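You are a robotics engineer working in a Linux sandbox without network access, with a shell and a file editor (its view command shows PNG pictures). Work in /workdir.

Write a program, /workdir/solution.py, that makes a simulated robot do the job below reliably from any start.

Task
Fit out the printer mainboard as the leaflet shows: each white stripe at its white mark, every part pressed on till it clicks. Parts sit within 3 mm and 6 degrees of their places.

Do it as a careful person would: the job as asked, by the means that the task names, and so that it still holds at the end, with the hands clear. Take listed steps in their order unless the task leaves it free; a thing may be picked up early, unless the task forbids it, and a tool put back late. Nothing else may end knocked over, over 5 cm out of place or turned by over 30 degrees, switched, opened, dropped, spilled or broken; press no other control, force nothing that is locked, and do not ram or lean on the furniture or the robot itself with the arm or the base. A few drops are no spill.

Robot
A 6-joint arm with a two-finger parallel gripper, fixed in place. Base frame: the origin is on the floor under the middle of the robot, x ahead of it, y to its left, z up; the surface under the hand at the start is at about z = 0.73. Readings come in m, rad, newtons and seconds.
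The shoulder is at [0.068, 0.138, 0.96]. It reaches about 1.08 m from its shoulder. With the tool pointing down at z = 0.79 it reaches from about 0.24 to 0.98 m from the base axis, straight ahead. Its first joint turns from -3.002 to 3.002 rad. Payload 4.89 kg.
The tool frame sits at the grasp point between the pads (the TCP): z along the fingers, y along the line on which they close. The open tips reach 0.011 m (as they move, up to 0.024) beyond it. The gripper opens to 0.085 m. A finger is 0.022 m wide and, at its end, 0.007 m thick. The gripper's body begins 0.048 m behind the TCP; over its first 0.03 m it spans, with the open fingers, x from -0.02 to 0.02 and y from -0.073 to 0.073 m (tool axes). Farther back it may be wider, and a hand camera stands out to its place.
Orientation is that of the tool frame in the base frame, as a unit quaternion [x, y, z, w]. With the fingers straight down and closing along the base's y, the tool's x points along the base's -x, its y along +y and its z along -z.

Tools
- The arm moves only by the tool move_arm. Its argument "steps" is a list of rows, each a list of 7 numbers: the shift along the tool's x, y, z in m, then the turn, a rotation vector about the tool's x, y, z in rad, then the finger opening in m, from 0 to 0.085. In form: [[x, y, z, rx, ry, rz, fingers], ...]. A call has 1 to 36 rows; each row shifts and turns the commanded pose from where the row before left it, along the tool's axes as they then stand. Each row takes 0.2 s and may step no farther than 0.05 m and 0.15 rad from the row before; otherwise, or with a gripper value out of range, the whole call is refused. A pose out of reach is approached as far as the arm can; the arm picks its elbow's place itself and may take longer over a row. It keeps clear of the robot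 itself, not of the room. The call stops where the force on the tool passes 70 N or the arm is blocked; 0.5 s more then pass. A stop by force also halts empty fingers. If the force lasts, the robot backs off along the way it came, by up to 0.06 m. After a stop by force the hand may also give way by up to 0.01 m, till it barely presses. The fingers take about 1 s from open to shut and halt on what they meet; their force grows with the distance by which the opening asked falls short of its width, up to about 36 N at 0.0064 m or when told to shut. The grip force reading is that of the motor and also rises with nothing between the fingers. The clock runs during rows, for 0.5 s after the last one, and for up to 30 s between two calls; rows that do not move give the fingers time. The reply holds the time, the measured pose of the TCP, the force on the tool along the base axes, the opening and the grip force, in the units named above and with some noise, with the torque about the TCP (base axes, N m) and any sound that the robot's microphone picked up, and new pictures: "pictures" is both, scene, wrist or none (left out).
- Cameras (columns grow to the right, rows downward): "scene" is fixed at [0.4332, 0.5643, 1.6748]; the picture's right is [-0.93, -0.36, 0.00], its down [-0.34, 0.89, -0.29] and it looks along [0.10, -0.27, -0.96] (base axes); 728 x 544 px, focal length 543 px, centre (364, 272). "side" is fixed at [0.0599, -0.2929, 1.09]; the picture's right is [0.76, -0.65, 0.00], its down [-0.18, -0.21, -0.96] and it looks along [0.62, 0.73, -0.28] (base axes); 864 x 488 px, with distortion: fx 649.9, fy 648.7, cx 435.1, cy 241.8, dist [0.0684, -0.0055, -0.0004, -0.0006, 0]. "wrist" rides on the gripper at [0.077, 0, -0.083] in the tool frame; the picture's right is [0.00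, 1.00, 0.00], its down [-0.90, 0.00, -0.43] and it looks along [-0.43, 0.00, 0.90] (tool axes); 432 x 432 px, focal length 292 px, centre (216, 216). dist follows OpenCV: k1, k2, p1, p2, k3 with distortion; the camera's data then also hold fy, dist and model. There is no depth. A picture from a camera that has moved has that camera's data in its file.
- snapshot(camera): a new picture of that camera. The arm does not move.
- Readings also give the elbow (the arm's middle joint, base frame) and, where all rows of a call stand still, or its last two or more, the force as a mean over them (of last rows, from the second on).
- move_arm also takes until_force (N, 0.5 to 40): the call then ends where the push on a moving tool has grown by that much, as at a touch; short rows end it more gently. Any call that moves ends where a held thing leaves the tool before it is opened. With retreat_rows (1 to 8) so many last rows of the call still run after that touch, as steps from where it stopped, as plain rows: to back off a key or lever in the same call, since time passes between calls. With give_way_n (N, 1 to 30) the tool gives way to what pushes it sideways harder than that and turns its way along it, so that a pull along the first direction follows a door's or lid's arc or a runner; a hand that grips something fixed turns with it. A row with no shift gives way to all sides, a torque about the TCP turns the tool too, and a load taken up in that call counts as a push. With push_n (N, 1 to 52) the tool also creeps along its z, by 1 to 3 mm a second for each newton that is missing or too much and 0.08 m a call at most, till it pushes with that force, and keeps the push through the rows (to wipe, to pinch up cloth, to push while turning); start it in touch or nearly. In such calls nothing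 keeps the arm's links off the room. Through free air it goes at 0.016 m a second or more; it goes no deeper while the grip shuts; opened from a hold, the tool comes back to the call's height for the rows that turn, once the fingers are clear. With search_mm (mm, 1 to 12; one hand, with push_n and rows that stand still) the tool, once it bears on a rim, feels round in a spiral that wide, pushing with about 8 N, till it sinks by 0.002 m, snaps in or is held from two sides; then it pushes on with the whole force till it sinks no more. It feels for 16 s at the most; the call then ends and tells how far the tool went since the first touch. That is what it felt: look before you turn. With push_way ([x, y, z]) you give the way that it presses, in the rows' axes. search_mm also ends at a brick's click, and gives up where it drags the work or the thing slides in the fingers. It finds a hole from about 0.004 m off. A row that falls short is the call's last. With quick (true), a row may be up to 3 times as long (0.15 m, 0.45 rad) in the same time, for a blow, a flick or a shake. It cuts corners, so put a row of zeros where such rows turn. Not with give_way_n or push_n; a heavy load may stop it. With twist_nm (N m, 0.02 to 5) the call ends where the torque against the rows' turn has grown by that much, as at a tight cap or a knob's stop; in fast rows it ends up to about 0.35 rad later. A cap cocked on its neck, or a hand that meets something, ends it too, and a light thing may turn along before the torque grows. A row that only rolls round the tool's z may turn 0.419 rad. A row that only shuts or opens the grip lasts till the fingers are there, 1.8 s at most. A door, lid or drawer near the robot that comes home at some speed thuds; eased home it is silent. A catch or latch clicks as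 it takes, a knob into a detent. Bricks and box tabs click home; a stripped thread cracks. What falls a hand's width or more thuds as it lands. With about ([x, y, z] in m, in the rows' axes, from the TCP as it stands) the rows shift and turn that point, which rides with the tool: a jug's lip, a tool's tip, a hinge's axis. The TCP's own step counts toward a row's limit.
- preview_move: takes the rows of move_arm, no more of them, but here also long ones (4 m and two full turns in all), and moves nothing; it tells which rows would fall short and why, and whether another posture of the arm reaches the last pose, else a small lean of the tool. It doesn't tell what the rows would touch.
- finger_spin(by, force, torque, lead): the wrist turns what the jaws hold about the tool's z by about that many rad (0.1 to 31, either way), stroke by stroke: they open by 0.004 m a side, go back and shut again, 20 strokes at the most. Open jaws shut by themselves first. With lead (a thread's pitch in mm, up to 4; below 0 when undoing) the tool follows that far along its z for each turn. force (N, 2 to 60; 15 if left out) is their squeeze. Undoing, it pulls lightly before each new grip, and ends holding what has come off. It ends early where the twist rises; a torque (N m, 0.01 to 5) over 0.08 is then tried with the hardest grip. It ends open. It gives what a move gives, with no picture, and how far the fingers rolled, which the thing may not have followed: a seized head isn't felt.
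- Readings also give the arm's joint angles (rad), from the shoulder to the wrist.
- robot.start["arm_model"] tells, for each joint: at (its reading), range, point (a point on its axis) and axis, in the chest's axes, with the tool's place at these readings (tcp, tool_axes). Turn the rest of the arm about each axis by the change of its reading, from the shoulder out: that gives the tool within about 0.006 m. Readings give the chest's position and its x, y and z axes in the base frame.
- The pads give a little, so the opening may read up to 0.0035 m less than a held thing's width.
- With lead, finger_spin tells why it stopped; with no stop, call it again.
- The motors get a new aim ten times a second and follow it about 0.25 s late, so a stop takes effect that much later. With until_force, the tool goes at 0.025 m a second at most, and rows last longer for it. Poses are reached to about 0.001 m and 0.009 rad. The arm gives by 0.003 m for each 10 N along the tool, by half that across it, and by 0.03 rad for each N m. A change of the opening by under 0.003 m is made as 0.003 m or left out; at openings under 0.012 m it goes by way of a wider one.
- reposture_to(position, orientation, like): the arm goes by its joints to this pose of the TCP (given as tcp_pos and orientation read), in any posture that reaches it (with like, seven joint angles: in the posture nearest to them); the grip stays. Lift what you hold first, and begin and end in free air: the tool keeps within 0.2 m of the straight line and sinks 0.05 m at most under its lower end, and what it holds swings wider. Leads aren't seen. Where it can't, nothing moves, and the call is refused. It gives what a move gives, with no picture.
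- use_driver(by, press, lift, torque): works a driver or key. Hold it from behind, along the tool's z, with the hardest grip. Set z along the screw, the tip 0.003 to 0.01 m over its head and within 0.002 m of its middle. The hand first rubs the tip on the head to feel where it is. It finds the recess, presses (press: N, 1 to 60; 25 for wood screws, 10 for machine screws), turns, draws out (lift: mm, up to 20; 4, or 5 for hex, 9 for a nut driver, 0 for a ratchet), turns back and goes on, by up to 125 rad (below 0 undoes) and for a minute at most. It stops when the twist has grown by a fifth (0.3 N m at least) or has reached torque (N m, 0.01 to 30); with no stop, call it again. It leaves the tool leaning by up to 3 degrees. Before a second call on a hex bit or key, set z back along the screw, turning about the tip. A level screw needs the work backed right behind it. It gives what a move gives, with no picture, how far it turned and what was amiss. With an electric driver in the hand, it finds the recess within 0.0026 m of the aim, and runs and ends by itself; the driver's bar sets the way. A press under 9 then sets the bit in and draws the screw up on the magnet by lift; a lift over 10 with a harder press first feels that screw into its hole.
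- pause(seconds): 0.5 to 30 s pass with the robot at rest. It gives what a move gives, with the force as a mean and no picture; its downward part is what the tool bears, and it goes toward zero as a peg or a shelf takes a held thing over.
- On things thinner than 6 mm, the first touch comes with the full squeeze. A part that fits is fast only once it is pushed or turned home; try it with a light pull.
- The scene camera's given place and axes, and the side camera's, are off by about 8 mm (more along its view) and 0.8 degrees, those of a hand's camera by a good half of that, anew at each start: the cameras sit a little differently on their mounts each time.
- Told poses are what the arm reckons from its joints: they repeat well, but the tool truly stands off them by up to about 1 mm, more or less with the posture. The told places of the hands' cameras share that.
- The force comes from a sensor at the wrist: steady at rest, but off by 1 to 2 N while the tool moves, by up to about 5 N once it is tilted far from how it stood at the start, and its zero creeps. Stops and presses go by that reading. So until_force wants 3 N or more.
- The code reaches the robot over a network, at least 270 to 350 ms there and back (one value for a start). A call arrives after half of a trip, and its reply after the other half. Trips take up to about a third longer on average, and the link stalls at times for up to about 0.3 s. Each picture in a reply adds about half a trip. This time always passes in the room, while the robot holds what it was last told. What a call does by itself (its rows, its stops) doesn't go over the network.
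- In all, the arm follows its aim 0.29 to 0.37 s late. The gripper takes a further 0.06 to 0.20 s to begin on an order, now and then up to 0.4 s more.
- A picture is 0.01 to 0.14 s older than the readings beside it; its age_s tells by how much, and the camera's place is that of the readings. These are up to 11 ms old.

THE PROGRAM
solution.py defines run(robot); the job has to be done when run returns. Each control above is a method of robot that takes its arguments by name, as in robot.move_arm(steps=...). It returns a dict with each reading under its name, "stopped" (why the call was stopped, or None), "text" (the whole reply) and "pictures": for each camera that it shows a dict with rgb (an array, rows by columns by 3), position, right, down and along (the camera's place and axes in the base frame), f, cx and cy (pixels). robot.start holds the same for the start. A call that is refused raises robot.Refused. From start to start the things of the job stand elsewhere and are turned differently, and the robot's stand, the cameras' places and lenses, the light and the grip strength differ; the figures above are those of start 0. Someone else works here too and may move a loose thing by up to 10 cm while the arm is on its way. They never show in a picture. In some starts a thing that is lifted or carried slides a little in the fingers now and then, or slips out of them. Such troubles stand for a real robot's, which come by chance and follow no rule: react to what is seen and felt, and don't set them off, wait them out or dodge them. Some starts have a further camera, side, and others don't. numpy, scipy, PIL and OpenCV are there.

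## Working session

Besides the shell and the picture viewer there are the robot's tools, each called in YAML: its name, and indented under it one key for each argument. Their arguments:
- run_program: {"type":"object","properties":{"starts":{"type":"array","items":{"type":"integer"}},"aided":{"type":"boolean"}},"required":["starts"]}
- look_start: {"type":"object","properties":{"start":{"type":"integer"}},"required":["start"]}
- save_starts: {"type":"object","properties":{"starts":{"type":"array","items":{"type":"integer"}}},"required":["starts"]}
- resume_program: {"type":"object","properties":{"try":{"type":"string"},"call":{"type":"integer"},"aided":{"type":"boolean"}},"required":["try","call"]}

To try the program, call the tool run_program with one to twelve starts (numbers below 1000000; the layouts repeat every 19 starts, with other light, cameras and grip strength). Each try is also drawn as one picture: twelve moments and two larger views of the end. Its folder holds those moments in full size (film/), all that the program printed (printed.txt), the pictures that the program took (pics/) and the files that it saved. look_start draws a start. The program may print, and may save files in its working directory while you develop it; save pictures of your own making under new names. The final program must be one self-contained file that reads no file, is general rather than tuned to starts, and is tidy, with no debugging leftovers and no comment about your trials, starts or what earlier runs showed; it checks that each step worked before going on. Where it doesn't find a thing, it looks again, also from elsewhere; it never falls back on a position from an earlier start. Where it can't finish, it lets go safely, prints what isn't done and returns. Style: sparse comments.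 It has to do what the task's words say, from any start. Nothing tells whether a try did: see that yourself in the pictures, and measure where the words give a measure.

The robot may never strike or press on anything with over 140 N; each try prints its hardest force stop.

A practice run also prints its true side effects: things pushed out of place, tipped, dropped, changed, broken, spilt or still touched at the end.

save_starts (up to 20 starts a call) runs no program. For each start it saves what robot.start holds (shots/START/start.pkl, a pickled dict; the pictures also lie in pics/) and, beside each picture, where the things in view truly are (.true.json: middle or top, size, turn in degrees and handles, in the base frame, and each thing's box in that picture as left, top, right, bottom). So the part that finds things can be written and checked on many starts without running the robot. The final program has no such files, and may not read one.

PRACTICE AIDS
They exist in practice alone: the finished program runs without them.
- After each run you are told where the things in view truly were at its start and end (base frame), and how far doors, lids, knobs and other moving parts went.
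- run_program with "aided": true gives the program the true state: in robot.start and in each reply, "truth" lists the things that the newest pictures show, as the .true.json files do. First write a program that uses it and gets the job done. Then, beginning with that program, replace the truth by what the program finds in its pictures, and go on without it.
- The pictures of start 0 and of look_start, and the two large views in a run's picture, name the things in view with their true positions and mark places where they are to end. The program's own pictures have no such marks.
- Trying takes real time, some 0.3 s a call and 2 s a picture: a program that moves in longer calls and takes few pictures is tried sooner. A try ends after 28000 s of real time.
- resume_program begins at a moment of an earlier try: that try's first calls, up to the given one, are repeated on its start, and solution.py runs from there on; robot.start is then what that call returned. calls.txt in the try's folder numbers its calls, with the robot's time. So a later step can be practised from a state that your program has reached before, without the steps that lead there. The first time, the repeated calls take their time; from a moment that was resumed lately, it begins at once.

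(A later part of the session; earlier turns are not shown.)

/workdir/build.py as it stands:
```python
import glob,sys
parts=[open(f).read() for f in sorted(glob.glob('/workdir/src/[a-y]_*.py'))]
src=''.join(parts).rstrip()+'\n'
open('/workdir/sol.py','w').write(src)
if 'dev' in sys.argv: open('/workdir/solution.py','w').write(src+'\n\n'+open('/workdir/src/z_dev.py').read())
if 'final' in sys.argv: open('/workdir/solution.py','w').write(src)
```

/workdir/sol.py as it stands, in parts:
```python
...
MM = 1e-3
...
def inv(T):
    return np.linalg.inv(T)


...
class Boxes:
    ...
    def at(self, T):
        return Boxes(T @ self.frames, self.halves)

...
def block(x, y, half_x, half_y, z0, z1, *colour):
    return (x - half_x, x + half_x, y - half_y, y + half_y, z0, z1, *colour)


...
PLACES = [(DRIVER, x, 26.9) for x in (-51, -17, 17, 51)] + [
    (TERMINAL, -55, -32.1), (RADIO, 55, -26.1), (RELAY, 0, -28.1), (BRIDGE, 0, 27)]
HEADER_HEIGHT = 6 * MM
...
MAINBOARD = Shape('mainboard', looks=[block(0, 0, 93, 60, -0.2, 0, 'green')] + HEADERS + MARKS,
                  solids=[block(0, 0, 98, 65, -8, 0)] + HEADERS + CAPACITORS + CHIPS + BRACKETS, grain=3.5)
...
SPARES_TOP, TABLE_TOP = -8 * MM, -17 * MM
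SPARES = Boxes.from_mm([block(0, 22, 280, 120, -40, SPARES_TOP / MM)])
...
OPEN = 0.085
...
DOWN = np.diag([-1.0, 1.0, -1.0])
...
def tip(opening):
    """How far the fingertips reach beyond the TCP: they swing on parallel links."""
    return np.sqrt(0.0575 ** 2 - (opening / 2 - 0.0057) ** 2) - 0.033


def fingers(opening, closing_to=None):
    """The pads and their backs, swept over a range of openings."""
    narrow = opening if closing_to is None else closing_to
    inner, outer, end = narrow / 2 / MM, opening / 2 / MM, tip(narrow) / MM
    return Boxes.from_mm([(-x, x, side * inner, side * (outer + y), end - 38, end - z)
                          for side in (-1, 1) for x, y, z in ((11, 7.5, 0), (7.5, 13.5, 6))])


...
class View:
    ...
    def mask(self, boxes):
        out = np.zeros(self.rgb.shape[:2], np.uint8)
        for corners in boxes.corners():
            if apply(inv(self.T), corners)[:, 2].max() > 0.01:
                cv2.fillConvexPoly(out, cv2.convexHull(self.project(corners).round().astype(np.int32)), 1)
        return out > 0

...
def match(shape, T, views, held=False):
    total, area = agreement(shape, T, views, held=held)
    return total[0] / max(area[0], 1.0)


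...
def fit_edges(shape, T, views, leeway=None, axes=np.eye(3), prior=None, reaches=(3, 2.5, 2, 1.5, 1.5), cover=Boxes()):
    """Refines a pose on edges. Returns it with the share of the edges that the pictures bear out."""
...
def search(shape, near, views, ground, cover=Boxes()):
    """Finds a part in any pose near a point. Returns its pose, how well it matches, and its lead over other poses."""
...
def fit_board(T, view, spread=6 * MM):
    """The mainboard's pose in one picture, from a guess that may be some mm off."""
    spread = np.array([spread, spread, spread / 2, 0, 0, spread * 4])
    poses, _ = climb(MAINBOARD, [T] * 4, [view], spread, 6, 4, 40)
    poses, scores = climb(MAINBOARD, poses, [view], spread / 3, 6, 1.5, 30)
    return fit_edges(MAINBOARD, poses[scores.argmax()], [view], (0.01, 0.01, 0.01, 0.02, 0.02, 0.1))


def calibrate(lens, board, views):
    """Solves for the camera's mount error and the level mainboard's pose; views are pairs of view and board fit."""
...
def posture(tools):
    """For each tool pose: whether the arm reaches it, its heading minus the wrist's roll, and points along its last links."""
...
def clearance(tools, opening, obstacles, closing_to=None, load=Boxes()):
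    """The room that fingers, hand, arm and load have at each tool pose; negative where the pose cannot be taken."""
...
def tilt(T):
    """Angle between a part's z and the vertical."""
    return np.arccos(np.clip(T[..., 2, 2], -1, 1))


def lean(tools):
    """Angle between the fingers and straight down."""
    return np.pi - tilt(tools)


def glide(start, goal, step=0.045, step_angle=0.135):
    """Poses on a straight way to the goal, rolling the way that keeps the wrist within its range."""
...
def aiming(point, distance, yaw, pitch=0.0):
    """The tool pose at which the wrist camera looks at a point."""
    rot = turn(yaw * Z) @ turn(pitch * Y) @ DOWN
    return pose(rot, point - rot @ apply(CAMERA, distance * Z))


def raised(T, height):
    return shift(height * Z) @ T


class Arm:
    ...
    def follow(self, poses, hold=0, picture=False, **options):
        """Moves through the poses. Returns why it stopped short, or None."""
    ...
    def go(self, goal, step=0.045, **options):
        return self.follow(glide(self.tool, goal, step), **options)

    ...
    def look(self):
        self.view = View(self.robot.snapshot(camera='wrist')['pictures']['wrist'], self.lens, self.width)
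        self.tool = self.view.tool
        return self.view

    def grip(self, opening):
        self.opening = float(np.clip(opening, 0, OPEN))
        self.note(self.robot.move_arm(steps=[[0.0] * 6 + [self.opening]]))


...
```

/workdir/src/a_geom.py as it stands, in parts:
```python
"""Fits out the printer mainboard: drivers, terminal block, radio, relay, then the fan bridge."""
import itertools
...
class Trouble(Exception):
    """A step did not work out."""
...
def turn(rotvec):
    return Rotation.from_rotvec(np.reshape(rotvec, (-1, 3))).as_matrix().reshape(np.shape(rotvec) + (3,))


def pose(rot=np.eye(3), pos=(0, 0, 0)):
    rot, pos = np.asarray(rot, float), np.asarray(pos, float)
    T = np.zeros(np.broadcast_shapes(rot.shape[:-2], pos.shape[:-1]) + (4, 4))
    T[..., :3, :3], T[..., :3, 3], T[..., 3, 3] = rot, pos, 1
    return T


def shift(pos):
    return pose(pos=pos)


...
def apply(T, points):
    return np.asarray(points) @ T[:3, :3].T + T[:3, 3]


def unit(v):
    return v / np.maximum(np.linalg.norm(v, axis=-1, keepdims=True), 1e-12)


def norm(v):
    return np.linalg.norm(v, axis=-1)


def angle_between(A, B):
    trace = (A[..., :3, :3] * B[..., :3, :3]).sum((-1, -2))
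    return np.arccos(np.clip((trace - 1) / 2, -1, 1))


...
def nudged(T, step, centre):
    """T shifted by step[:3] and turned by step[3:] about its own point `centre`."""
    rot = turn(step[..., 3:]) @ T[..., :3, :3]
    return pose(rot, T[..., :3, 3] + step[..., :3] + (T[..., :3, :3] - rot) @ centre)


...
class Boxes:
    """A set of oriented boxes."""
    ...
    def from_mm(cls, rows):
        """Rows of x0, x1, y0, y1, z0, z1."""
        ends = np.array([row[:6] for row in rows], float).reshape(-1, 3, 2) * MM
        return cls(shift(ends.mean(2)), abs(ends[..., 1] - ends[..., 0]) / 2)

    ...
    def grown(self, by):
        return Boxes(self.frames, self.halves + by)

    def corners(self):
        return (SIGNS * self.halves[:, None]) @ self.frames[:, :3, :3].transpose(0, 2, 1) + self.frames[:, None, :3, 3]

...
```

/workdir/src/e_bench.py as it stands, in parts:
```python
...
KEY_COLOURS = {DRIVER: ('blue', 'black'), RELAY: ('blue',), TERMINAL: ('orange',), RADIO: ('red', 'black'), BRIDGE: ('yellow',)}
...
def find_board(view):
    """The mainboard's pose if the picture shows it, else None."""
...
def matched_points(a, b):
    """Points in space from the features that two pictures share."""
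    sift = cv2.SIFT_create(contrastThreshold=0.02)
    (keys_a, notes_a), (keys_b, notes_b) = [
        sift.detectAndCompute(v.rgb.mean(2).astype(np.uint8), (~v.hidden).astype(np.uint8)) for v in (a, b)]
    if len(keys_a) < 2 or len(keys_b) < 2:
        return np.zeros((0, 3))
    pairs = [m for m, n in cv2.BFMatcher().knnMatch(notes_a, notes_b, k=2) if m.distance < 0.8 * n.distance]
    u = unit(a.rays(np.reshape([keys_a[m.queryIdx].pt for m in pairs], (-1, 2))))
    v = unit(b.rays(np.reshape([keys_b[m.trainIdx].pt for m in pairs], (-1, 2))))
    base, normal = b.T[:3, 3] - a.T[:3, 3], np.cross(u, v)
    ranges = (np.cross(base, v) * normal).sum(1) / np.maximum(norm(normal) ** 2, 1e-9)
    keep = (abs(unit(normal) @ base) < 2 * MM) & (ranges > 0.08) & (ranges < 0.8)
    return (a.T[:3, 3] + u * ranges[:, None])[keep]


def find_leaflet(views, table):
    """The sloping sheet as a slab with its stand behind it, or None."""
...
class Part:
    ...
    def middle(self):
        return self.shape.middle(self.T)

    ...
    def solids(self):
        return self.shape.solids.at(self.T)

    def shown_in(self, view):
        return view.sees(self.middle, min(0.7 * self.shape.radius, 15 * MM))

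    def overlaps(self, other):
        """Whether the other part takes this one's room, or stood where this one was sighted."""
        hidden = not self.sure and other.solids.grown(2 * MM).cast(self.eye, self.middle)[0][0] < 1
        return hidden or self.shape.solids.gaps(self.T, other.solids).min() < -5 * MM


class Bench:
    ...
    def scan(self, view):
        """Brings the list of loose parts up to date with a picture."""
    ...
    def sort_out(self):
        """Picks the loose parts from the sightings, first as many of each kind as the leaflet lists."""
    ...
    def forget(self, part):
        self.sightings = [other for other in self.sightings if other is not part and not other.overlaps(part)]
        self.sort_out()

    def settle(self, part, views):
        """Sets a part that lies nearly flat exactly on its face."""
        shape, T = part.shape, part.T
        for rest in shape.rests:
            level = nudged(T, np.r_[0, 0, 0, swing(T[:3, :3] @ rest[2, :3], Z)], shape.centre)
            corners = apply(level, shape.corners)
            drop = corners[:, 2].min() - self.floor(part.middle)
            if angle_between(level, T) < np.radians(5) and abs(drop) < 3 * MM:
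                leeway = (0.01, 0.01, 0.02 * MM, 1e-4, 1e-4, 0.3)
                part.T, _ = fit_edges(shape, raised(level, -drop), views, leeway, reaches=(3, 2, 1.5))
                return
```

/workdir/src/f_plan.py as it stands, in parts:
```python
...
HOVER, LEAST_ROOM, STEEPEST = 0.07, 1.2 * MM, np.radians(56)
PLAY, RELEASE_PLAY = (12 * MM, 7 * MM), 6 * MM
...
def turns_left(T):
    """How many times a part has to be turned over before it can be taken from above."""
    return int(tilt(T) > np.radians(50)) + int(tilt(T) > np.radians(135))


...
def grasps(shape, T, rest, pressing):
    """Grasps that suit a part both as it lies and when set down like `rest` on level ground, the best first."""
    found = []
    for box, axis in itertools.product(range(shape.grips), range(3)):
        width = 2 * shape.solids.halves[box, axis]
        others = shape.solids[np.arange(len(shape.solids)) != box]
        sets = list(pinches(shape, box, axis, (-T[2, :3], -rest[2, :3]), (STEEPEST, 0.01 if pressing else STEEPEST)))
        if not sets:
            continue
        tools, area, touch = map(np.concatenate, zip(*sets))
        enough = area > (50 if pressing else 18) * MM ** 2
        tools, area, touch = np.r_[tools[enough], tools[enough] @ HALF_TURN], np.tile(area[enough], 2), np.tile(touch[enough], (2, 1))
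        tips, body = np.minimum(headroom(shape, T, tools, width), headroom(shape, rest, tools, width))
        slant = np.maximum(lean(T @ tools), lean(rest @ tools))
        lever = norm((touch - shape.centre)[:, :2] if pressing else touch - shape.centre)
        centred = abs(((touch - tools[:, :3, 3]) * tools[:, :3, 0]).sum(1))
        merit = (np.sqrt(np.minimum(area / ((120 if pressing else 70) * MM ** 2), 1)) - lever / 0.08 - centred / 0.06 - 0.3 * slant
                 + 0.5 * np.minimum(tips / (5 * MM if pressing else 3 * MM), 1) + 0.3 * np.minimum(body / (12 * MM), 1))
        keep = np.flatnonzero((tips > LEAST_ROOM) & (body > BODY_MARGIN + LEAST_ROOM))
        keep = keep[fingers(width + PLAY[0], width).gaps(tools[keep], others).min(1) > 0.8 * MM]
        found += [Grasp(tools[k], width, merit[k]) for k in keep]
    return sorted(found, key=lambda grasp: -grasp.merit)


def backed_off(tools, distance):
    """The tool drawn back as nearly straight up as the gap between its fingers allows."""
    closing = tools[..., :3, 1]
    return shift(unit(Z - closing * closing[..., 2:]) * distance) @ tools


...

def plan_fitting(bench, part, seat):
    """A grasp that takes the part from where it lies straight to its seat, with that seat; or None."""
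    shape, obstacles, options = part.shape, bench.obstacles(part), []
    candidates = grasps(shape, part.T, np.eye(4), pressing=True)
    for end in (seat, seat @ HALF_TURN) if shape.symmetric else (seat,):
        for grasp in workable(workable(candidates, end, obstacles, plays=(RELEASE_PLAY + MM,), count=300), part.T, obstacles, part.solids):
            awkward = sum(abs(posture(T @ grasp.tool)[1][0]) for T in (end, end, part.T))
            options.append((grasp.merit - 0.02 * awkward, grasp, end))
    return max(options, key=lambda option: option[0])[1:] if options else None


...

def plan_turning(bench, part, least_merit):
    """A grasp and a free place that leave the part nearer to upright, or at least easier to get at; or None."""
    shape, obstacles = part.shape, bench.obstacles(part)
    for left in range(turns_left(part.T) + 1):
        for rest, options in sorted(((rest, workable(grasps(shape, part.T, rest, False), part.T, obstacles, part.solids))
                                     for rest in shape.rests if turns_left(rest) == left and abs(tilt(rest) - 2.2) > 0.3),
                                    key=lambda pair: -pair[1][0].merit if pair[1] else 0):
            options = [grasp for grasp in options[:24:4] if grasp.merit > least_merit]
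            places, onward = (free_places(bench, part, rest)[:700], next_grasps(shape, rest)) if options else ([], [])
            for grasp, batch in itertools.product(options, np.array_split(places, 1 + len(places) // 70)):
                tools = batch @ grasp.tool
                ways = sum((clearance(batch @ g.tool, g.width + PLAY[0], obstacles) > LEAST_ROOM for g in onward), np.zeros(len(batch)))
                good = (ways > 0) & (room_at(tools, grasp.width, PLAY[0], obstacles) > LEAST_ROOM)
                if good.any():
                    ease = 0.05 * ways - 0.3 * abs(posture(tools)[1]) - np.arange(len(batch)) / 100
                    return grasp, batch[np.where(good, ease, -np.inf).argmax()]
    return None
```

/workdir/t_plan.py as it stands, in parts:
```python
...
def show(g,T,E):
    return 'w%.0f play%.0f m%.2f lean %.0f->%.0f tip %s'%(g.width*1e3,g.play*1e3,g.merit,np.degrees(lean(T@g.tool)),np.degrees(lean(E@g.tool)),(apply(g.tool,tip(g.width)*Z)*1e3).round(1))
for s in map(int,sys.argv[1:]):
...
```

```bash
cd /workdir && python3 - <<'E'
p='src/f_plan.py'; s=open(p).read()
s=s.replace("- 0.3 * slant\n","- 0.3 * slant\n                 - 1.2 * np.maximum(slant - np.pi / 4, 0)\n")
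open(p,'w').write(s)
E
cat > src/g_job.py <<'E'
# ---------------------------------------------------------------- the job

LOOKOUTS = [(0.52, 0.26, 1.05), (0.62, 0.3, 1.1), (0.55, -0.05, 1.08), (0.45, 0.55, 1.08), (0.5, -0.35, 1.08)]
BOARD_VIEWS = [(0.26, 0, 0), (0.24, -75, 0), (0.22, 20, -22), (0.22, 20, 18), (0.24, 115, 0)]
CLOSE_UPS = [(-55, 0), (55, 0), (0, -22), (125, -18), (-125, -18)]
SURVEY = [(0.26, 0.05), (0, 0.05), (-0.26, 0.05), (-0.26, -0.12), (0, -0.12), (0.26, -0.12)]
TRANSIT_HEIGHT, PRESS = 0.045, 32


class Job:
    def __init__(self, robot):
        self.arm, self.bench = Arm(robot), None
        self.part = self.held = None

    # Moving about

    def load(self):
        return self.part.shape.solids.at(self.held) if self.part else Boxes()

    def overhead(self):
        """Obstacles for moves across the bench; they keep above all that may lie on it."""
        blanket = Boxes.from_mm([block(0, 0, 2000, 2000, -100, TRANSIT_HEIGHT / MM)]).at(self.bench.board)
        return blanket + self.bench.leaflet.grown(8 * MM) + self.bench.cloths.grown(8 * MM)

    def travel(self, goal, picture=False):
        arm, obstacles = self.arm, self.overhead()
        ends = np.array([arm.tool, goal])
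        least = min(0, clearance(ends, arm.opening, obstacles, load=self.load()).min() - MM)
        for back, rise in itertools.product((0, 0.08, 0.16), (0, 0.03, 0.07, 0.13, 0.2)):
            vias = shift(rise * Z - back * unit(ends[:, :3, 3] * (1, 1, 0))) @ ends
            stops = [ends[0], *(vias if back or rise else ()), goal]
            path = np.concatenate([glide(a, b) for a, b in zip(stops, stops[1:])])
            if clearance(path, arm.opening, obstacles, load=self.load()).min() > max(least, -0.04):
                stopped = arm.follow(path, hold=2 * picture, picture=picture)
                if stopped:
                    raise Trouble(f'the arm stopped on its way: {stopped}')
                return arm.view
        raise Trouble('no free way for the arm')

    def look_at(self, point, distance, yaw=0.0, pitch=0.0):
        """A picture of a point, from as near to the wanted side as there is room."""
        self.arm.opening = OPEN
        sides = sorted(itertools.product(np.radians(np.arange(-150, 151, 15)), np.radians((0, -10, 10, 22)), (0, 0.03, 0.07)),
                       key=lambda side: abs(side[0]) + 2 * abs(side[1]) + 15 * side[2])
        tools = np.array([aiming(point, distance + more, yaw + a, pitch + b) for a, b, more in sides])
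        free = np.flatnonzero(clearance(tools, OPEN, self.overhead()) > 2 * MM)
        if not len(free):
            raise Trouble('no place to look from')
        return self.travel(tools[free[0]], picture=True)

    def withdraw(self):
        """Straight up from wherever the fingers are."""
        missing = self.bench.board[2, 3] + 0.075 - self.arm.tool[2, 3]
        if missing > 0:
            self.arm.go(backed_off(self.arm.tool, min(missing, 15 * MM)), 5 * MM)
            self.arm.go(backed_off(self.arm.tool, max(missing - 15 * MM, MM)), 0.02)

    # Finding things

    def set_up(self):
        """Finds the mainboard, calibrates the wrist camera on it and measures the leaflet's stand."""
        arm = self.arm
        for place in LOOKOUTS:
            arm.go(pose(DOWN, place), hold=2, picture=True)
            board = find_board(arm.view)
            if board is not None:
                break
        else:
            raise Trouble('the mainboard was not found')
        self.bench = Bench(board)
        around = arm.view.mask(SPARES.at(board)) & ~arm.view.mask(MAINBOARD.solids.at(board)) & ~arm.view.hidden
        grey = np.median(arm.view.rgb[around], 0)
        arm.lens.cast = grey / grey.mean()
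        fits = []
        for distance, yaw, pitch in BOARD_VIEWS * 2:
            view = self.look_at(board[:3, 3], distance, *np.radians((yaw, pitch)))
            T, support = fit_board(fits[0][1] if fits else board, view)
            if support > 0.4:
                fits.append((view, T))
            if len(fits) == len(BOARD_VIEWS):
                break
        else:
            raise Trouble('the camera could not be calibrated on the mainboard')
        board = self.bench.board = calibrate(arm.lens, fits[0][1], fits)[0]
        views = []
        for x, y, z in ((-0.04, -0.03, 0.27), (0.08, -0.03, 0.27), (0.16, -0.06, 0.3), (-0.12, -0.08, 0.3)):
            views.append(self.travel(pose(turn(-0.4 * Y) @ DOWN, apply(board, (x, y, z))), picture=True))
            leaflet = find_leaflet(views, board[2, 3] + TABLE_TOP) if len(views) > 1 else None
            if leaflet:
                self.bench.leaflet = leaflet
                return
        raise Trouble('the leaflet could not be made out')

    def survey(self, yaw=0.0, spread=1.0):
        for x, y in SURVEY:
            self.bench.scan(self.look_at(apply(self.bench.board, (x * spread, (y + 0.07) * spread, 0)), 0.35, yaw))

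    def candidate(self, shape, shunned):
        """A loose part of this shape; looks over the bench again, also from other sides, when none is known."""
        for again in ((0.0, 1.0), (1.2, 1.0), (-1.2, 1.3), None):
            parts = [part for part in self.bench.loose if part.shape is shape][:self.missing(shape)]
            if parts:
                return min(parts, key=lambda part: (sum(norm(part.middle - spot) < 0.015 for spot in shunned), turns_left(part.T)))
            if again:
                self.survey(*again)
        raise Trouble(f'no {shape.name} was found')

    def missing(self, shape):
        return sum(kind is shape for kind, _, _ in PLACES) - sum(part.shape is shape for part in self.bench.fitted)

    def examine(self, part, overview=True):
        """Measures the part's pose from close by, and that of its neighbours."""
        bench, shape = self.bench, part.shape
        heading = 0.6 * np.arctan2(part.middle[1], part.middle[0])
        if overview:
            bench.scan(self.look_at(part.middle, 0.3, heading))
            alike = [other for other in bench.loose if other.shape is shape]
            if not alike:
                raise Trouble(f'the {shape.name} is no longer there')
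            part = min(alike, key=lambda other: norm(other.middle - part.middle))
        first = np.sign(heading - posture(self.arm.tool)[1][0]) or 1
        views = []
        for yaw, pitch in np.radians(CLOSE_UPS):
            views.append(self.look_at(part.middle, 0.16 + 0.6 * shape.radius, heading + first * yaw, pitch))
            if len(views) > 1:
                if match(shape, part.T, views[-1:]) < -0.6:
                    break
                T, score, lead = search(shape, part.middle, views, bench.ground, bench.mounted)
                if score > 0.6 and (lead > 0.08 or len(views) > 3):
                    bench.confirm(part, T, views)
                    return part
        bench.forget(part)
        bench.scan(self.look_at(part.middle, 0.3, heading))
        raise Trouble(f'the {shape.name} is not where it was seen')

    # Handling

    def descend(self, goal, slow, force):
        """Goes to a pose, the last stretch slowly, unless it meets something. Returns the distance left."""
        way = self.arm.tool[:3, 3] - goal[:3, 3]
        stopped = norm(way) > slow + MM and self.arm.go(shift(unit(way) * slow) @ goal, 4 * MM, until_force=max(force, 6))
        if not stopped:
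            self.arm.go(goal, MM, until_force=force)
        return (self.arm.tool[:3, 3] - goal[:3, 3]) @ unit(way)

    def take(self, part, grasp):
        arm, shape = self.arm, part.shape
        arm.opening = grasp.width + grasp.play
        self.travel(backed_off(part.T @ grasp.tool, HOVER))
        above = backed_off(part.T @ grasp.tool, 26 * MM)
        if self.descend(above, 0, 6) > 3 * MM:
            raise Trouble(f'something is in the way over the {shape.name}')
        view = arm.settle(above, picture=True)
        leeway = (2 * MM, 2 * MM, 0.05 * MM, 1e-3, 1e-3, 0.03)
        T, support = fit_edges(shape, part.T, [view], leeway, reaches=(4, 3, 2, 1.5))
        if support < 0.25 or match(shape, T, [view]) < 0.15 or norm(shape.middle(T) - part.middle) > 3 * MM:
            part.sure = False
            raise Trouble(f'the {shape.name} is no longer where it was')
        part.T = T
        if self.descend(T @ grasp.tool, 4 * MM, 4) > 2 * MM:
            part.sure = False
            raise Trouble(f'the fingers met something at the {shape.name}')
        held = inv(arm.tool) @ T
        arm.grip(grasp.width - 10 * MM)
        self.part, self.held, self.grasp = part, nudged(held, np.r_[0, -shape.middle(held)[1] + shape.middle(inv(grasp.tool))[1], 0, 0, 0, 0], shape.centre), grasp
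        self.bench.forget(part)
        self.check_grip()
        self.withdraw()
        self.check_grip()

    def check_grip(self):
        if not -4.5 * MM < self.arm.width - self.grasp.width < 1.5 * MM:
            raise Trouble(f'the {self.part.shape.name} is not properly in the fingers')

    def look_in_hand(self, view):
        """Measures where the part sits between the fingers."""
        self.check_grip()
        shape, axes = self.part.shape, view.tool[:3, :3]
        T, support = fit_edges(shape, view.tool @ self.held, [view], (2 * MM, 0.3 * MM, 0.1 * MM, 1e-3, 0.03, 1e-3), axes, reaches=(4, 3, 2, 1.5))
        self.held = inv(view.tool) @ T

    def release(self, play):
        self.arm.grip(self.grasp.width + play)
        part, part.T = self.part, self.arm.tool @ self.held
        self.part = None
        self.withdraw()
        return part

    def set_down(self, place):
        self.travel(raised(place @ inv(self.held), HOVER))
        self.look_in_hand(self.arm.settle(raised(place @ inv(self.held), HOVER - 0.02), picture=True))
        self.descend(raised(place @ inv(self.held), -3 * MM), 7 * MM, 3)
        part = self.release(PLAY[0])
        part.sure = False
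        self.bench.sightings.append(part)
        self.bench.sort_out()
        return part

    def press_on(self, seat):
        arm, bench = self.arm, self.bench
        self.travel(raised(seat @ inv(self.held), HOVER))
        view = arm.settle(raised(seat @ inv(self.held), HOVER - 0.03), picture=True)
        self.look_in_hand(view)
        board, support = fit_edges(MAINBOARD, bench.board, [view], (2 * MM, 2 * MM, 0.05 * MM, 1e-4, 1e-4, 0.01),
                                   cover=bench.mounted + self.load().at(view.tool))
        seat = board @ inv(bench.board) @ seat
        goal = seat @ inv(self.held)
        arm.go(raised(goal, HEADER_HEIGHT + 4 * MM), 4 * MM, until_force=6)
        arm.settle(raised(goal, HEADER_HEIGHT + 3 * MM), picture=True)
        self.descend(raised(goal, -MM), 20 * MM, 4)
        arm.follow([arm.tool], hold=10, push_n=PRESS)
        arm.look()
        bench.fitted.append(self.release(RELEASE_PLAY + MM))

    def fit(self, shape, x, y):
        seat, shunned, part = self.bench.board @ shift((x * MM, y * MM, 0)), [], None
        for _ in range(5):
            try:
                part = self.examine(part or self.candidate(shape, shunned), overview=not part)
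                plan = plan_fitting(self.bench, part, seat)
                if plan:
                    self.take(part, plan[0])
                    self.press_on(plan[1])
                    return True
                plan = plan_turning(self.bench, part, 1.3) or plan_turning(self.bench, part, 0)
                if not plan:
                    shunned.append(part.middle)
                    raise Trouble(f'no room to take the {shape.name}')
                self.take(part, plan[0])
                part = self.set_down(plan[1])
            except Trouble as trouble:
                print(trouble)
                if self.part:
                    self.release(PLAY[0])
                self.withdraw()
                part = None
        return False


def run(robot):
    job = Job(robot)
    job.set_up()
    job.survey()
    for shape, x, y in PLACES:
        job.fit(shape, x, y)
    job.look_at(job.bench.board[:3, 3], 0.25)
E
python3 - <<'E'
p='/workdir/src/e_bench.py'; s=open(p).read()
s=s.replace("    def settle(self, part, views):",'''    def confirm(self, part, T, views):
        """Takes in the measured pose of a part, and measures its neighbours in the same pictures."""
        part.T, part.sure = T, True
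        self.settle(part, views)
        for other in self.loose:
            near = other.solids.distance(part.middle)[0] < part.shape.radius + 0.04
            if near and not other.sure and sum(other.shown_in(view) for view in views) > 1:
                T, score, _ = search(other.shape, other.middle, views, self.ground)
                if score > 0.6 and not Part(other.shape, T).overlaps(part):
                    other.T, other.sure = T, True
        self.sort_out()

    def settle(self, part, views):''')
open(p,'w').write(s)
E
cat > src/z_dev.py <<'E'
import pickle, time, traceback, re
np.set_printoptions(precision=1, suppress=True, linewidth=200)
LOG = []; STATE = {'truth': [], 't': 0, 'off': np.zeros(3), 'n': 0}
def boxmid(sh, T): return apply(T, (sh.corners.max(0) + sh.corners.min(0)) / 2)
def versus(shape, T):
    c = boxmid(shape, T) - STATE['off']
    ts = [t for t in STATE['truth'] if t['name'] == shape.name]
    if not ts: return 't%.0f' % np.degrees(tilt(T))
    t = min(ts, key=lambda t: norm(t['centre'] - c))
    return 'err %s t%.0f/%s yaw %.0f/%s' % ((c - t['centre']) * 1e3, np.degrees(tilt(T)), t['tilt'], np.degrees(np.arctan2(T[1, 0], T[0, 0])), t['yaw'])
class Spy:
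    def __init__(s, robot): s.robot, s.start = robot, robot.start
    def __getattr__(s, name):
        def call(**kw):
            r = getattr(s.robot, name)(**kw); STATE['n'] += 1
            LOG.append((name, kw, r))
            if r.get('pictures') and 'truth' in r: STATE['truth'] = r['truth']
            STATE['t'] = r.get('time_s', STATE['t'])
            extra = [l for l in r['text'].split('\n') if not re.match(r'(time_s|tcp_pos|orientation|force|mean force|moment|gripper_width|finger_force|joint|elbow|chest|picture|wrist|truth)', l)]
            if extra and name != 'snapshot' and STATE.get('verbose', 1): print('      [%d] %s F%s' % (STATE['n'], ' | '.join(extra).replace('; the commanded pose now lies on the row\'s line, as far along as the tool got', '').replace('the force on the tool changed by as much as was asked', 'touch')[:260], r.get('force')))
            return r
        return call
def wrap(owner, name, after):
    f = getattr(owner, name) if owner else globals()[name]
    def g(*a, **k):
        r = f(*a, **k)
        try:
            msg = after(r, *a, **k)
            if msg: print('%4.0fs #%d %s: %s' % (STATE['t'], STATE['n'], name, msg))
        except Exception: traceback.print_exc()
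        return r
    if owner: setattr(owner, name, g)
    else: globals()[name] = g
def _setup(r, job):
    t = [t for _, _, r in LOG for t in r.get('truth', []) if t['name'] == 'printer mainboard']
    if t: STATE['off'] = job.bench.board[:3, 3] - t[0]['centre']
    STATE['job'] = job
    return 'board %s off %s lens %s' % (job.bench.board[:3, 3] * 1e3, STATE['off'] * 1e3, job.arm.lens.error[:3, 3] * 1e3)
def _g(g, T, E): return 'w%.0f play%.0f m%.2f lean %.0f->%.0f tip %s' % (g.width * 1e3, g.play * 1e3, g.merit, np.degrees(lean(T @ g.tool)), np.degrees(lean(E @ g.tool)), apply(g.tool, tip(g.width) * Z) * 1e3)
wrap(Job, 'set_up', _setup)
wrap(Job, 'survey', lambda r, job, *a: ' '.join('%s%s' % (p.shape.name[:3], (p.middle[:2] * 1e3).astype(int)) for p in job.bench.loose))
wrap(Job, 'examine', lambda r, job, *a, **k: '%s %s %s' % (r.shape.name, (r.middle * 1e3).astype(int), versus(r.shape, r.T)))
wrap(None, 'plan_fitting', lambda r, b, p, s: r and _g(r[0], p.T, r[1]))
wrap(None, 'plan_turning', lambda r, b, p, s: r and _g(r[0], p.T, r[1]) + ' to t%.0f' % np.degrees(tilt(r[1])))
wrap(Job, 'descend', lambda r, job, goal, slow, f: slow and 'left %.1f' % (r * 1e3))
wrap(Job, 'take', lambda r, job, p, g: 'width %.1f' % ((job.arm.width - g.width) * 1e3))
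wrap(Job, 'look_in_hand', lambda r, job, v, *a: 'moved %s %.1fdeg %s' % ((job.part.shape.middle(job.held) - job.part.shape.middle(inv(job.grasp.tool))) * 1e3, np.degrees(angle_between(job.held, inv(job.grasp.tool))), versus(job.part.shape, v.tool @ job.held)))
wrap(Job, 'release', lambda r, job, *a: 'at %s' % (apply(inv(job.bench.board), r.T[:3, 3]) * 1e3))
_run = run
def run(robot):
    t = time.time()
    try: _run(Spy(robot))
    except Exception: traceback.print_exc(file=__import__('sys').stdout)
    job = STATE.get('job')
    if job:
        for t_ in STATE['truth']:
            if t_['name'] in [s.name for s in KEY_COLOURS]: print(t_['name'][:4], apply(inv(job.bench.board), t_['centre'] + STATE['off']) * 1e3, t_['yaw'], t_['tilt'], end='; ')
        for _, _, r in LOG:
            for p in r.get('pictures', {}).values(): p['rgb'] = np.asarray(p['rgb'])
        pickle.dump((LOG, job.arm.lens.error, job.arm.lens.cast, job.bench.board, job.bench.leaflet.frames, job.bench.leaflet.halves), open('log.pkl', 'wb'))
    print('\ncpu %.0f wall %.0f' % (time.process_time(), time.time() - t))
E
python3 build.py dev && python3 -c "import solution"
```

```text
(no output)
```

run_program:
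  starts: [0]
  aided: true

```text
start 0: the program ran to its end; ended at 203 s after 84 calls; force stops 0; side effects: mb driver1 is still touched; picture: runs/005_start0/film.png
truly, at the start (base frame, m): stepper driver middle [0.708, 0.534, 0.747], turned -78.0 degrees; stepper driver middle [0.711, 0.47, 0.747], turned 38.0 degrees; stepper driver middle [0.614, 0.552, 0.747], turned 96.0 degrees; stepper driver middle [0.54, 0.583, 0.741], turned 100.0 degrees; terminal block middle [0.586, 0.495, 0.748], turned 71.0 degrees; bed relay middle [0.728, 0.42, 0.75], turned -76.0 degrees; radio module middle [0.552, 0.018, 0.746], turned -94.0 degrees; fan bridge middle [0.729, 0.28, 0.759], turned -90.0 degrees; printer mainboard middle [0.613, 0.28, 0.747], turned -90.0 degrees; printer spares board middle [0.635, 0.28, 0.737], turned -90.0 degrees; yellow bench cloth middle [0.706, -0.183, 0.749], its own corners [[0.642, -0.116, 0.739], [0.691, -0.187, 0.73], [0.679, -0.229, 0.742], [0.76, -0.112, 0.731]], 25% lying open; mainboard leaflet middle [0.927, 0.212, 0.863], turned -103.0 degrees
truly, at the end (base frame, m): stepper driver middle [0.708, 0.534, 0.747], turned -78.0 degrees; stepper driver middle [0.64, 0.331, 0.759], turned -90.0 degrees; stepper driver middle [0.614, 0.552, 0.747], turned 96.0 degrees; stepper driver middle [0.54, 0.583, 0.741], turned 100.0 degrees; terminal block middle [0.586, 0.495, 0.748], turned 71.0 degrees; bed relay middle [0.728, 0.42, 0.75], turned -76.0 degrees; radio module middle [0.552, 0.018, 0.746], turned -94.0 degrees; fan bridge middle [0.729, 0.28, 0.759], turned -90.0 degrees; printer spares board middle [0.635, 0.28, 0.737], turned -90.0 degrees; printer mainboard middle [0.613, 0.28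, 0.747], turned -90.0 degrees; mainboard leaflet middle [0.927, 0.212, 0.863], turned -103.0 degrees; pink screen cloth middle [0.705, 0.713, 0.751], its own corners [[0.666, 0.801, 0.732], [0.689, 0.71, 0.731], [0.741, 0.647, 0.731], [0.722, 0.745, 0.78]], 20% lying open
] err [0.4 0.3 0.5] t90/90 yaw 172/38.0
  63s #17 plan_turning: w23 play12 m2.23 lean 0->0 tip [-5.2  0.   4.8] to t90
  83s #26 descend: left -0.2
  88s #29 take: width -0.2
  96s #34 look_in_hand: moved [ 0.2 -0.2 -0.2] 1.4deg err [-1.2  0.5  0.5] t89/90 yaw 158/-88.0
      [36] stopped in row 8: touch F[0.3, 0.2, 0.8]
 102s #36 descend: left 3.3
 107s #39 release: at [-195.3   37.6    0.8]
 113s #41 examine: stepper driver [659 468 747] err [-0.5  0.4  0.5] t90/90 yaw -160/-30.0
 113s #41 plan_turning: w13 play12 m1.55 lean 45->45 tip [ 2.3  3.  17.4] to t0
 133s #50 descend: left 0.3
 138s #53 take: width 0.1
 146s #56 look_in_hand: moved [-0.  -0.1  0.5] 1.3deg err [0.3 0.1 0.8] t2/2 yaw -30/-30.0
      [58] stopped in row 7: touch F[-0.6, 1.7, 1.7]
 152s #58 descend: left 3.8
 156s #61 release: at [-189.3   43.5   -7.2]
 164s #63 examine: stepper driver [659 468 747] err [0.  0.5 0.3] t0/0 yaw -30/-30.0
 164s #63 plan_fitting: w13 play12 m2.66 lean 0->0 tip [ 0.  3. 11.]
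 182s #72 descend: left -0.6
 187s #75 take: width 0.1
 193s #79 look_in_hand: moved [ 0.  -0.1 -0.6] 0.2deg err [-0.2 -0.3 -0.8] t1/0 yaw -90/-90.0
      [84] stopped in row 10: touch F[-0.3, 0.4, 1.2]
 203s #84 descend: left 2.3
Traceback (most recent call last):
  File "solution.py", line 1395, in run
    try: _run(Spy(robot))
         ~~~~^^^^^^^^^^^^
  File "solution.py", line 1340, in run
    job.fit(shape, x, y)
    ~~~~~~~^^^^^^^^^^^^^
  File "solution.py", line 1318, in fit
    self.press_on(plan[1])
    ~~~~~~~~~~~~~^^^^^^^^^
  File "solution.py", line 1306, in press_on
    arm.follow([arm.tool], hold=10, push_n=PRESS)
    ~~~~~~~~~~^^^^^^^^^^^^^^^^^^^^^^^^^^^^^^^^^^^
  File "solution.py", line 674, in follow
    steps = inv(np.r_[[self.tool], poses[:-1]]) @ poses
                ~~~~~^^^^^^^^^^^^^^^^^^^^^^^^^
ValueError: all the input arrays must have same number of dimensions, but the array at index 0 has 3 dimension(s) and the array at index 1 has 1 dimension(s)
step [-254.4   93.9    0. ] -78.0 90; step [-51.1  26.8  19. ] -90.0 1; step [-272.    -0.2    0. ] 96.0 90; step [-302.7  -74.4   -6. ] 100.0 90; term [-214.9  -28.     1. ] 71.0 0; bed  [-140.5  114.4    3. ] -76.0 0; radi [262.3 -59.8  -1. ] -94.0 0; fan  [ -0.5 116.   12. ] -90.0 0; 
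cpu 16 wall 198
```

```bash
cd /workdir && sed -i 's/arm.follow(\[arm.tool\], hold=10/arm.follow(arm.tool[None], hold=10/' src/g_job.py && python3 - <<'E'
p='/workdir/src/z_dev.py'; s=open(p).read()
s=s.replace("_run = run\n","""wrap(Arm, 'follow', lambda r, arm, *a, **k: 'push_n' in k and 'height %s F %s' % (apply(inv(STATE['job'].bench.board), (arm.tool @ STATE['job'].held)[:3, 3]) * 1e3, arm.reply['force']))
_run = run
""").replace("    print('\\ncpu","    print('\\n' + ' ' * 2500 + 'cpu")
open(p,'w').write(s)
E
python3 build.py dev
```

```text
(no output)
```

run_program:
  starts: [0,1,3,16]
  aided: true

```text
start 0: the program ran to its end; ended at 1032 s after 422 calls; force stops 0; side effects: none; picture: runs/006_start0/film.png
truly, at the start (base frame, m): stepper driver middle [0.708, 0.534, 0.747], turned -78.0 degrees; stepper driver middle [0.711, 0.47, 0.747], turned 38.0 degrees; stepper driver middle [0.614, 0.552, 0.747], turned 96.0 degrees; stepper driver middle [0.54, 0.583, 0.741], turned 100.0 degrees; terminal block middle [0.586, 0.495, 0.748], turned 71.0 degrees; bed relay middle [0.728, 0.42, 0.75], turned -76.0 degrees; radio module middle [0.552, 0.018, 0.746], turned -94.0 degrees; fan bridge middle [0.729, 0.28, 0.759], turned -90.0 degrees; printer mainboard middle [0.613, 0.28, 0.747], turned -90.0 degrees; printer spares board middle [0.635, 0.28, 0.737], turned -90.0 degrees; yellow bench cloth middle [0.706, -0.183, 0.749], its own corners [[0.642, -0.116, 0.739], [0.691, -0.187, 0.73], [0.679, -0.229, 0.742], [0.76, -0.112, 0.731]], 25% lying open; mainboard leaflet middle [0.927, 0.212, 0.863], turned -103.0 degrees
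truly, at the end (base frame, m): stepper driver middle [0.641, 0.332, 0.757], turned -90.0 degrees; stepper driver middle [0.66, 0.488, 0.747], turned 150.0 degrees; stepper driver middle [0.641, 0.298, 0.757], turned -90.0 degrees; stepper driver middle [0.54, 0.583, 0.741], turned 100.0 degrees; terminal block middle [0.582, 0.336, 0.757], turned -90.0 degrees; bed relay middle [0.586, 0.281, 0.759], turned 90.0 degrees; radio module middle [0.588, 0.226, 0.754], turned -91.0 degrees; fan bridge middle [0.641, 0.281, 0.768], turned -90.0 degrees; printer mainboard middle [0.614, 0.281, 0.747], turned -90.0 degrees; printer spares board middle [0.636, 0.28, 0.737], turned -90.0 degrees; mainboard leaflet middle [0.927, 0.212, 0.863], turned -103.0 degrees
                                                                                                                                                                                                                                                                                                                                                                                                                                                                                                                                                                                                                                                                                                                                                                                                                                                                                                                                                                                                                                                                                                                                                                                                                                                                                                                                                                                                                                                                                                                                                                                                                                                                                               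                                                                                                                                                                                                                                                                                                                                                                                                                                                                                                                                                                                                                                                                                                                                                                                                                                                                                     cpu 84 wall 962

start 1: the program ran to its end; ended at 859 s after 386 calls; force stops 0; side effects: none; picture: runs/006_start1/film.png
truly, at the start (base frame, m): stepper driver middle [0.582, 0.467, 0.747], turned 141.0 degrees; stepper driver middle [0.668, 0.446, 0.747], turned -39.0 degrees; stepper driver middle [0.589, 0.357, 0.747], turned 164.0 degrees; stepper driver middle [0.53, 0.432, 0.747], turned -4.0 degrees; terminal block middle [0.614, 0.516, 0.747], turned -125.0 degrees; bed relay middle [0.645, 0.038, 0.75], turned -92.0 degrees; radio module middle [0.656, -0.031, 0.746], turned 36.0 degrees; fan bridge middle [0.729, 0.23, 0.759], turned -90.0 degrees; printer mainboard middle [0.613, 0.23, 0.747], turned -90.0 degrees; printer spares board middle [0.635, 0.23, 0.737], turned -90.0 degrees
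truly, at the end (base frame, m): stepper driver middle [0.641, 0.179, 0.757], turned -90.0 degrees; stepper driver middle [0.641, 0.247, 0.757], turned -90.0 degrees; stepper driver middle [0.641, 0.213, 0.757], turned -91.0 degrees; stepper driver middle [0.641, 0.281, 0.757], turned -90.0 degrees; terminal block middle [0.582, 0.285, 0.757], turned -90.0 degrees; bed relay middle [0.586, 0.23, 0.758], turned -90.0 degrees; radio module middle [0.588, 0.175, 0.754], turned -90.0 degrees; fan bridge middle [0.641, 0.23, 0.768], turned -90.0 degrees; printer mainboard middle [0.614, 0.23, 0.747], turned -90.0 degrees; printer spares board middle [0.636, 0.23, 0.737], turned -90.0 degrees; mainboard leaflet middle [0.893, 0.201, 0.863], turned -95.0 degrees
                                                                                                                                                                                                                                                                                                                                                                                                                                                                                                                                                                                                                                                                                                                                                                                                                                                                                                                                                                                                                                                                                                                                                                                                                                                                                                                                                                                                                                                                                                                                                                                                                                                                                                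                                                                                                                                                                                                                                                                                                                                                                                                                                                                                                                                                                                                                                                                                                                                                                                                                                                                                    cpu 58 wall 866

start 3: the program ran to its end; ended at 887 s after 359 calls; force stops 0; side effects: none; picture: runs/006_start3/film.png
truly, at the start (base frame, m): stepper driver middle [0.564, 0.478, 0.74], turned 105.0 degrees; stepper driver middle [0.66, 0.343, 0.747], turned -170.0 degrees; stepper driver middle [0.471, 0.256, 0.747], turned -4.0 degrees; stepper driver middle [0.699, 0.406, 0.747], turned 39.0 degrees; terminal block middle [0.506, 0.34, 0.748], turned -105.0 degrees; bed relay middle [0.669, 0.029, 0.75], turned 128.0 degrees; radio module middle [0.488, 0.031, 0.746], turned 40.0 degrees; fan bridge middle [0.679, 0.18, 0.759], turned -90.0 degrees
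truly, at the end (base frame, m): stepper driver middle [0.564, 0.478, 0.74], turned 105.0 degrees; stepper driver middle [0.66, 0.343, 0.747], turned -170.0 degrees; stepper driver middle [0.471, 0.256, 0.747], turned -4.0 degrees; stepper driver middle [0.7, 0.406, 0.747], turned 39.0 degrees; terminal block middle [0.531, 0.235, 0.757], turned -90.0 degrees; bed relay middle [0.535, 0.18, 0.758], turned 89.0 degrees; radio module middle [0.537, 0.125, 0.754], turned -90.0 degrees; fan bridge middle [0.59, 0.18, 0.768], turned -90.0 degrees; printer mainboard middle [0.563, 0.18, 0.747], turned -90.0 degrees; printer spares board middle [0.585, 0.18, 0.737], turned -90.0 degrees; mainboard leaflet middle [0.882, 0.135, 0.863], turned -89.0 degrees
                                                                                                                                                                                                                                                                                                                                                                                                                                                                                                                                                                                                                                                                                                                                                                                                                                                                                                                                                                                                                                                                                                                                                                                                                                                                                                                                                                                                                                                                                                                                                                                                                                                                                                       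                                                                                                                                                                                                                                                                                                                                                                                                                                                                                                                                                                                                                                                                                                                                                                                                                                                                             cpu 72 wall 782

start 16: the program ran to its end; ended at 1124 s after 477 calls; force stops 0; side effects: none; picture: runs/006_start16/film.png
truly, at the start (base frame, m): stepper driver middle [0.535, 0.41, 0.747], turned -20.0 degrees; stepper driver middle [0.765, 0.145, 0.742], turned 0.0 degrees; stepper driver middle [0.524, 0.579, 0.74], turned 101.0 degrees; stepper driver middle [0.543, 0.119, 0.747], turned -4.0 degrees; terminal block middle [0.569, 0.583, 0.738], turned -156.0 degrees; bed relay middle [0.646, 0.141, 0.75], turned -168.0 degrees; radio module middle [0.55, 0.006, 0.746], turned -117.0 degrees; fan bridge middle [0.774, 0.296, 0.747], turned -90.0 degrees; printer mainboard middle [0.613, 0.28, 0.747], turned -90.0 degrees; printer spares board middle [0.635, 0.28, 0.737], turned -90.0 degrees
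truly, at the end (base frame, m): stepper driver middle [0.641, 0.331, 0.757], turned -90.0 degrees; stepper driver middle [0.766, 0.145, 0.742], turned 0.0 degrees; stepper driver middle [0.524, 0.579, 0.74], turned 101.0 degrees; stepper driver middle [0.544, 0.12, 0.747], turned -4.0 degrees; terminal block middle [0.582, 0.335, 0.757], turned -90.0 degrees; bed relay middle [0.586, 0.28, 0.758], turned -90.0 degrees; radio module middle [0.588, 0.225, 0.754], turned -90.0 degrees; fan bridge middle [0.641, 0.28, 0.768], turned 90.0 degrees; printer mainboard middle [0.614, 0.28, 0.747], turned -90.0 degrees; printer spares board middle [0.635, 0.28, 0.737], turned -90.0 degrees; mainboard leaflet middle [0.903, 0.311, 0.863], turned -92.0 degrees
                                                                                                                                                                                                                                                                                                                                                                                                                                                                                                                                                                                                                                                                                                                                                                                                                                                                                                                                                                                                                                                                                                                                                                                                                                                                                                                                                                                                                                                                                                                                                                                                                                                                                                      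                                                                                                                                                                                                                                                                                                                                                                                                                                                                                                                                                                                                                                                                                                                                                                                                                                                                             cpu 96 wall 1038
```

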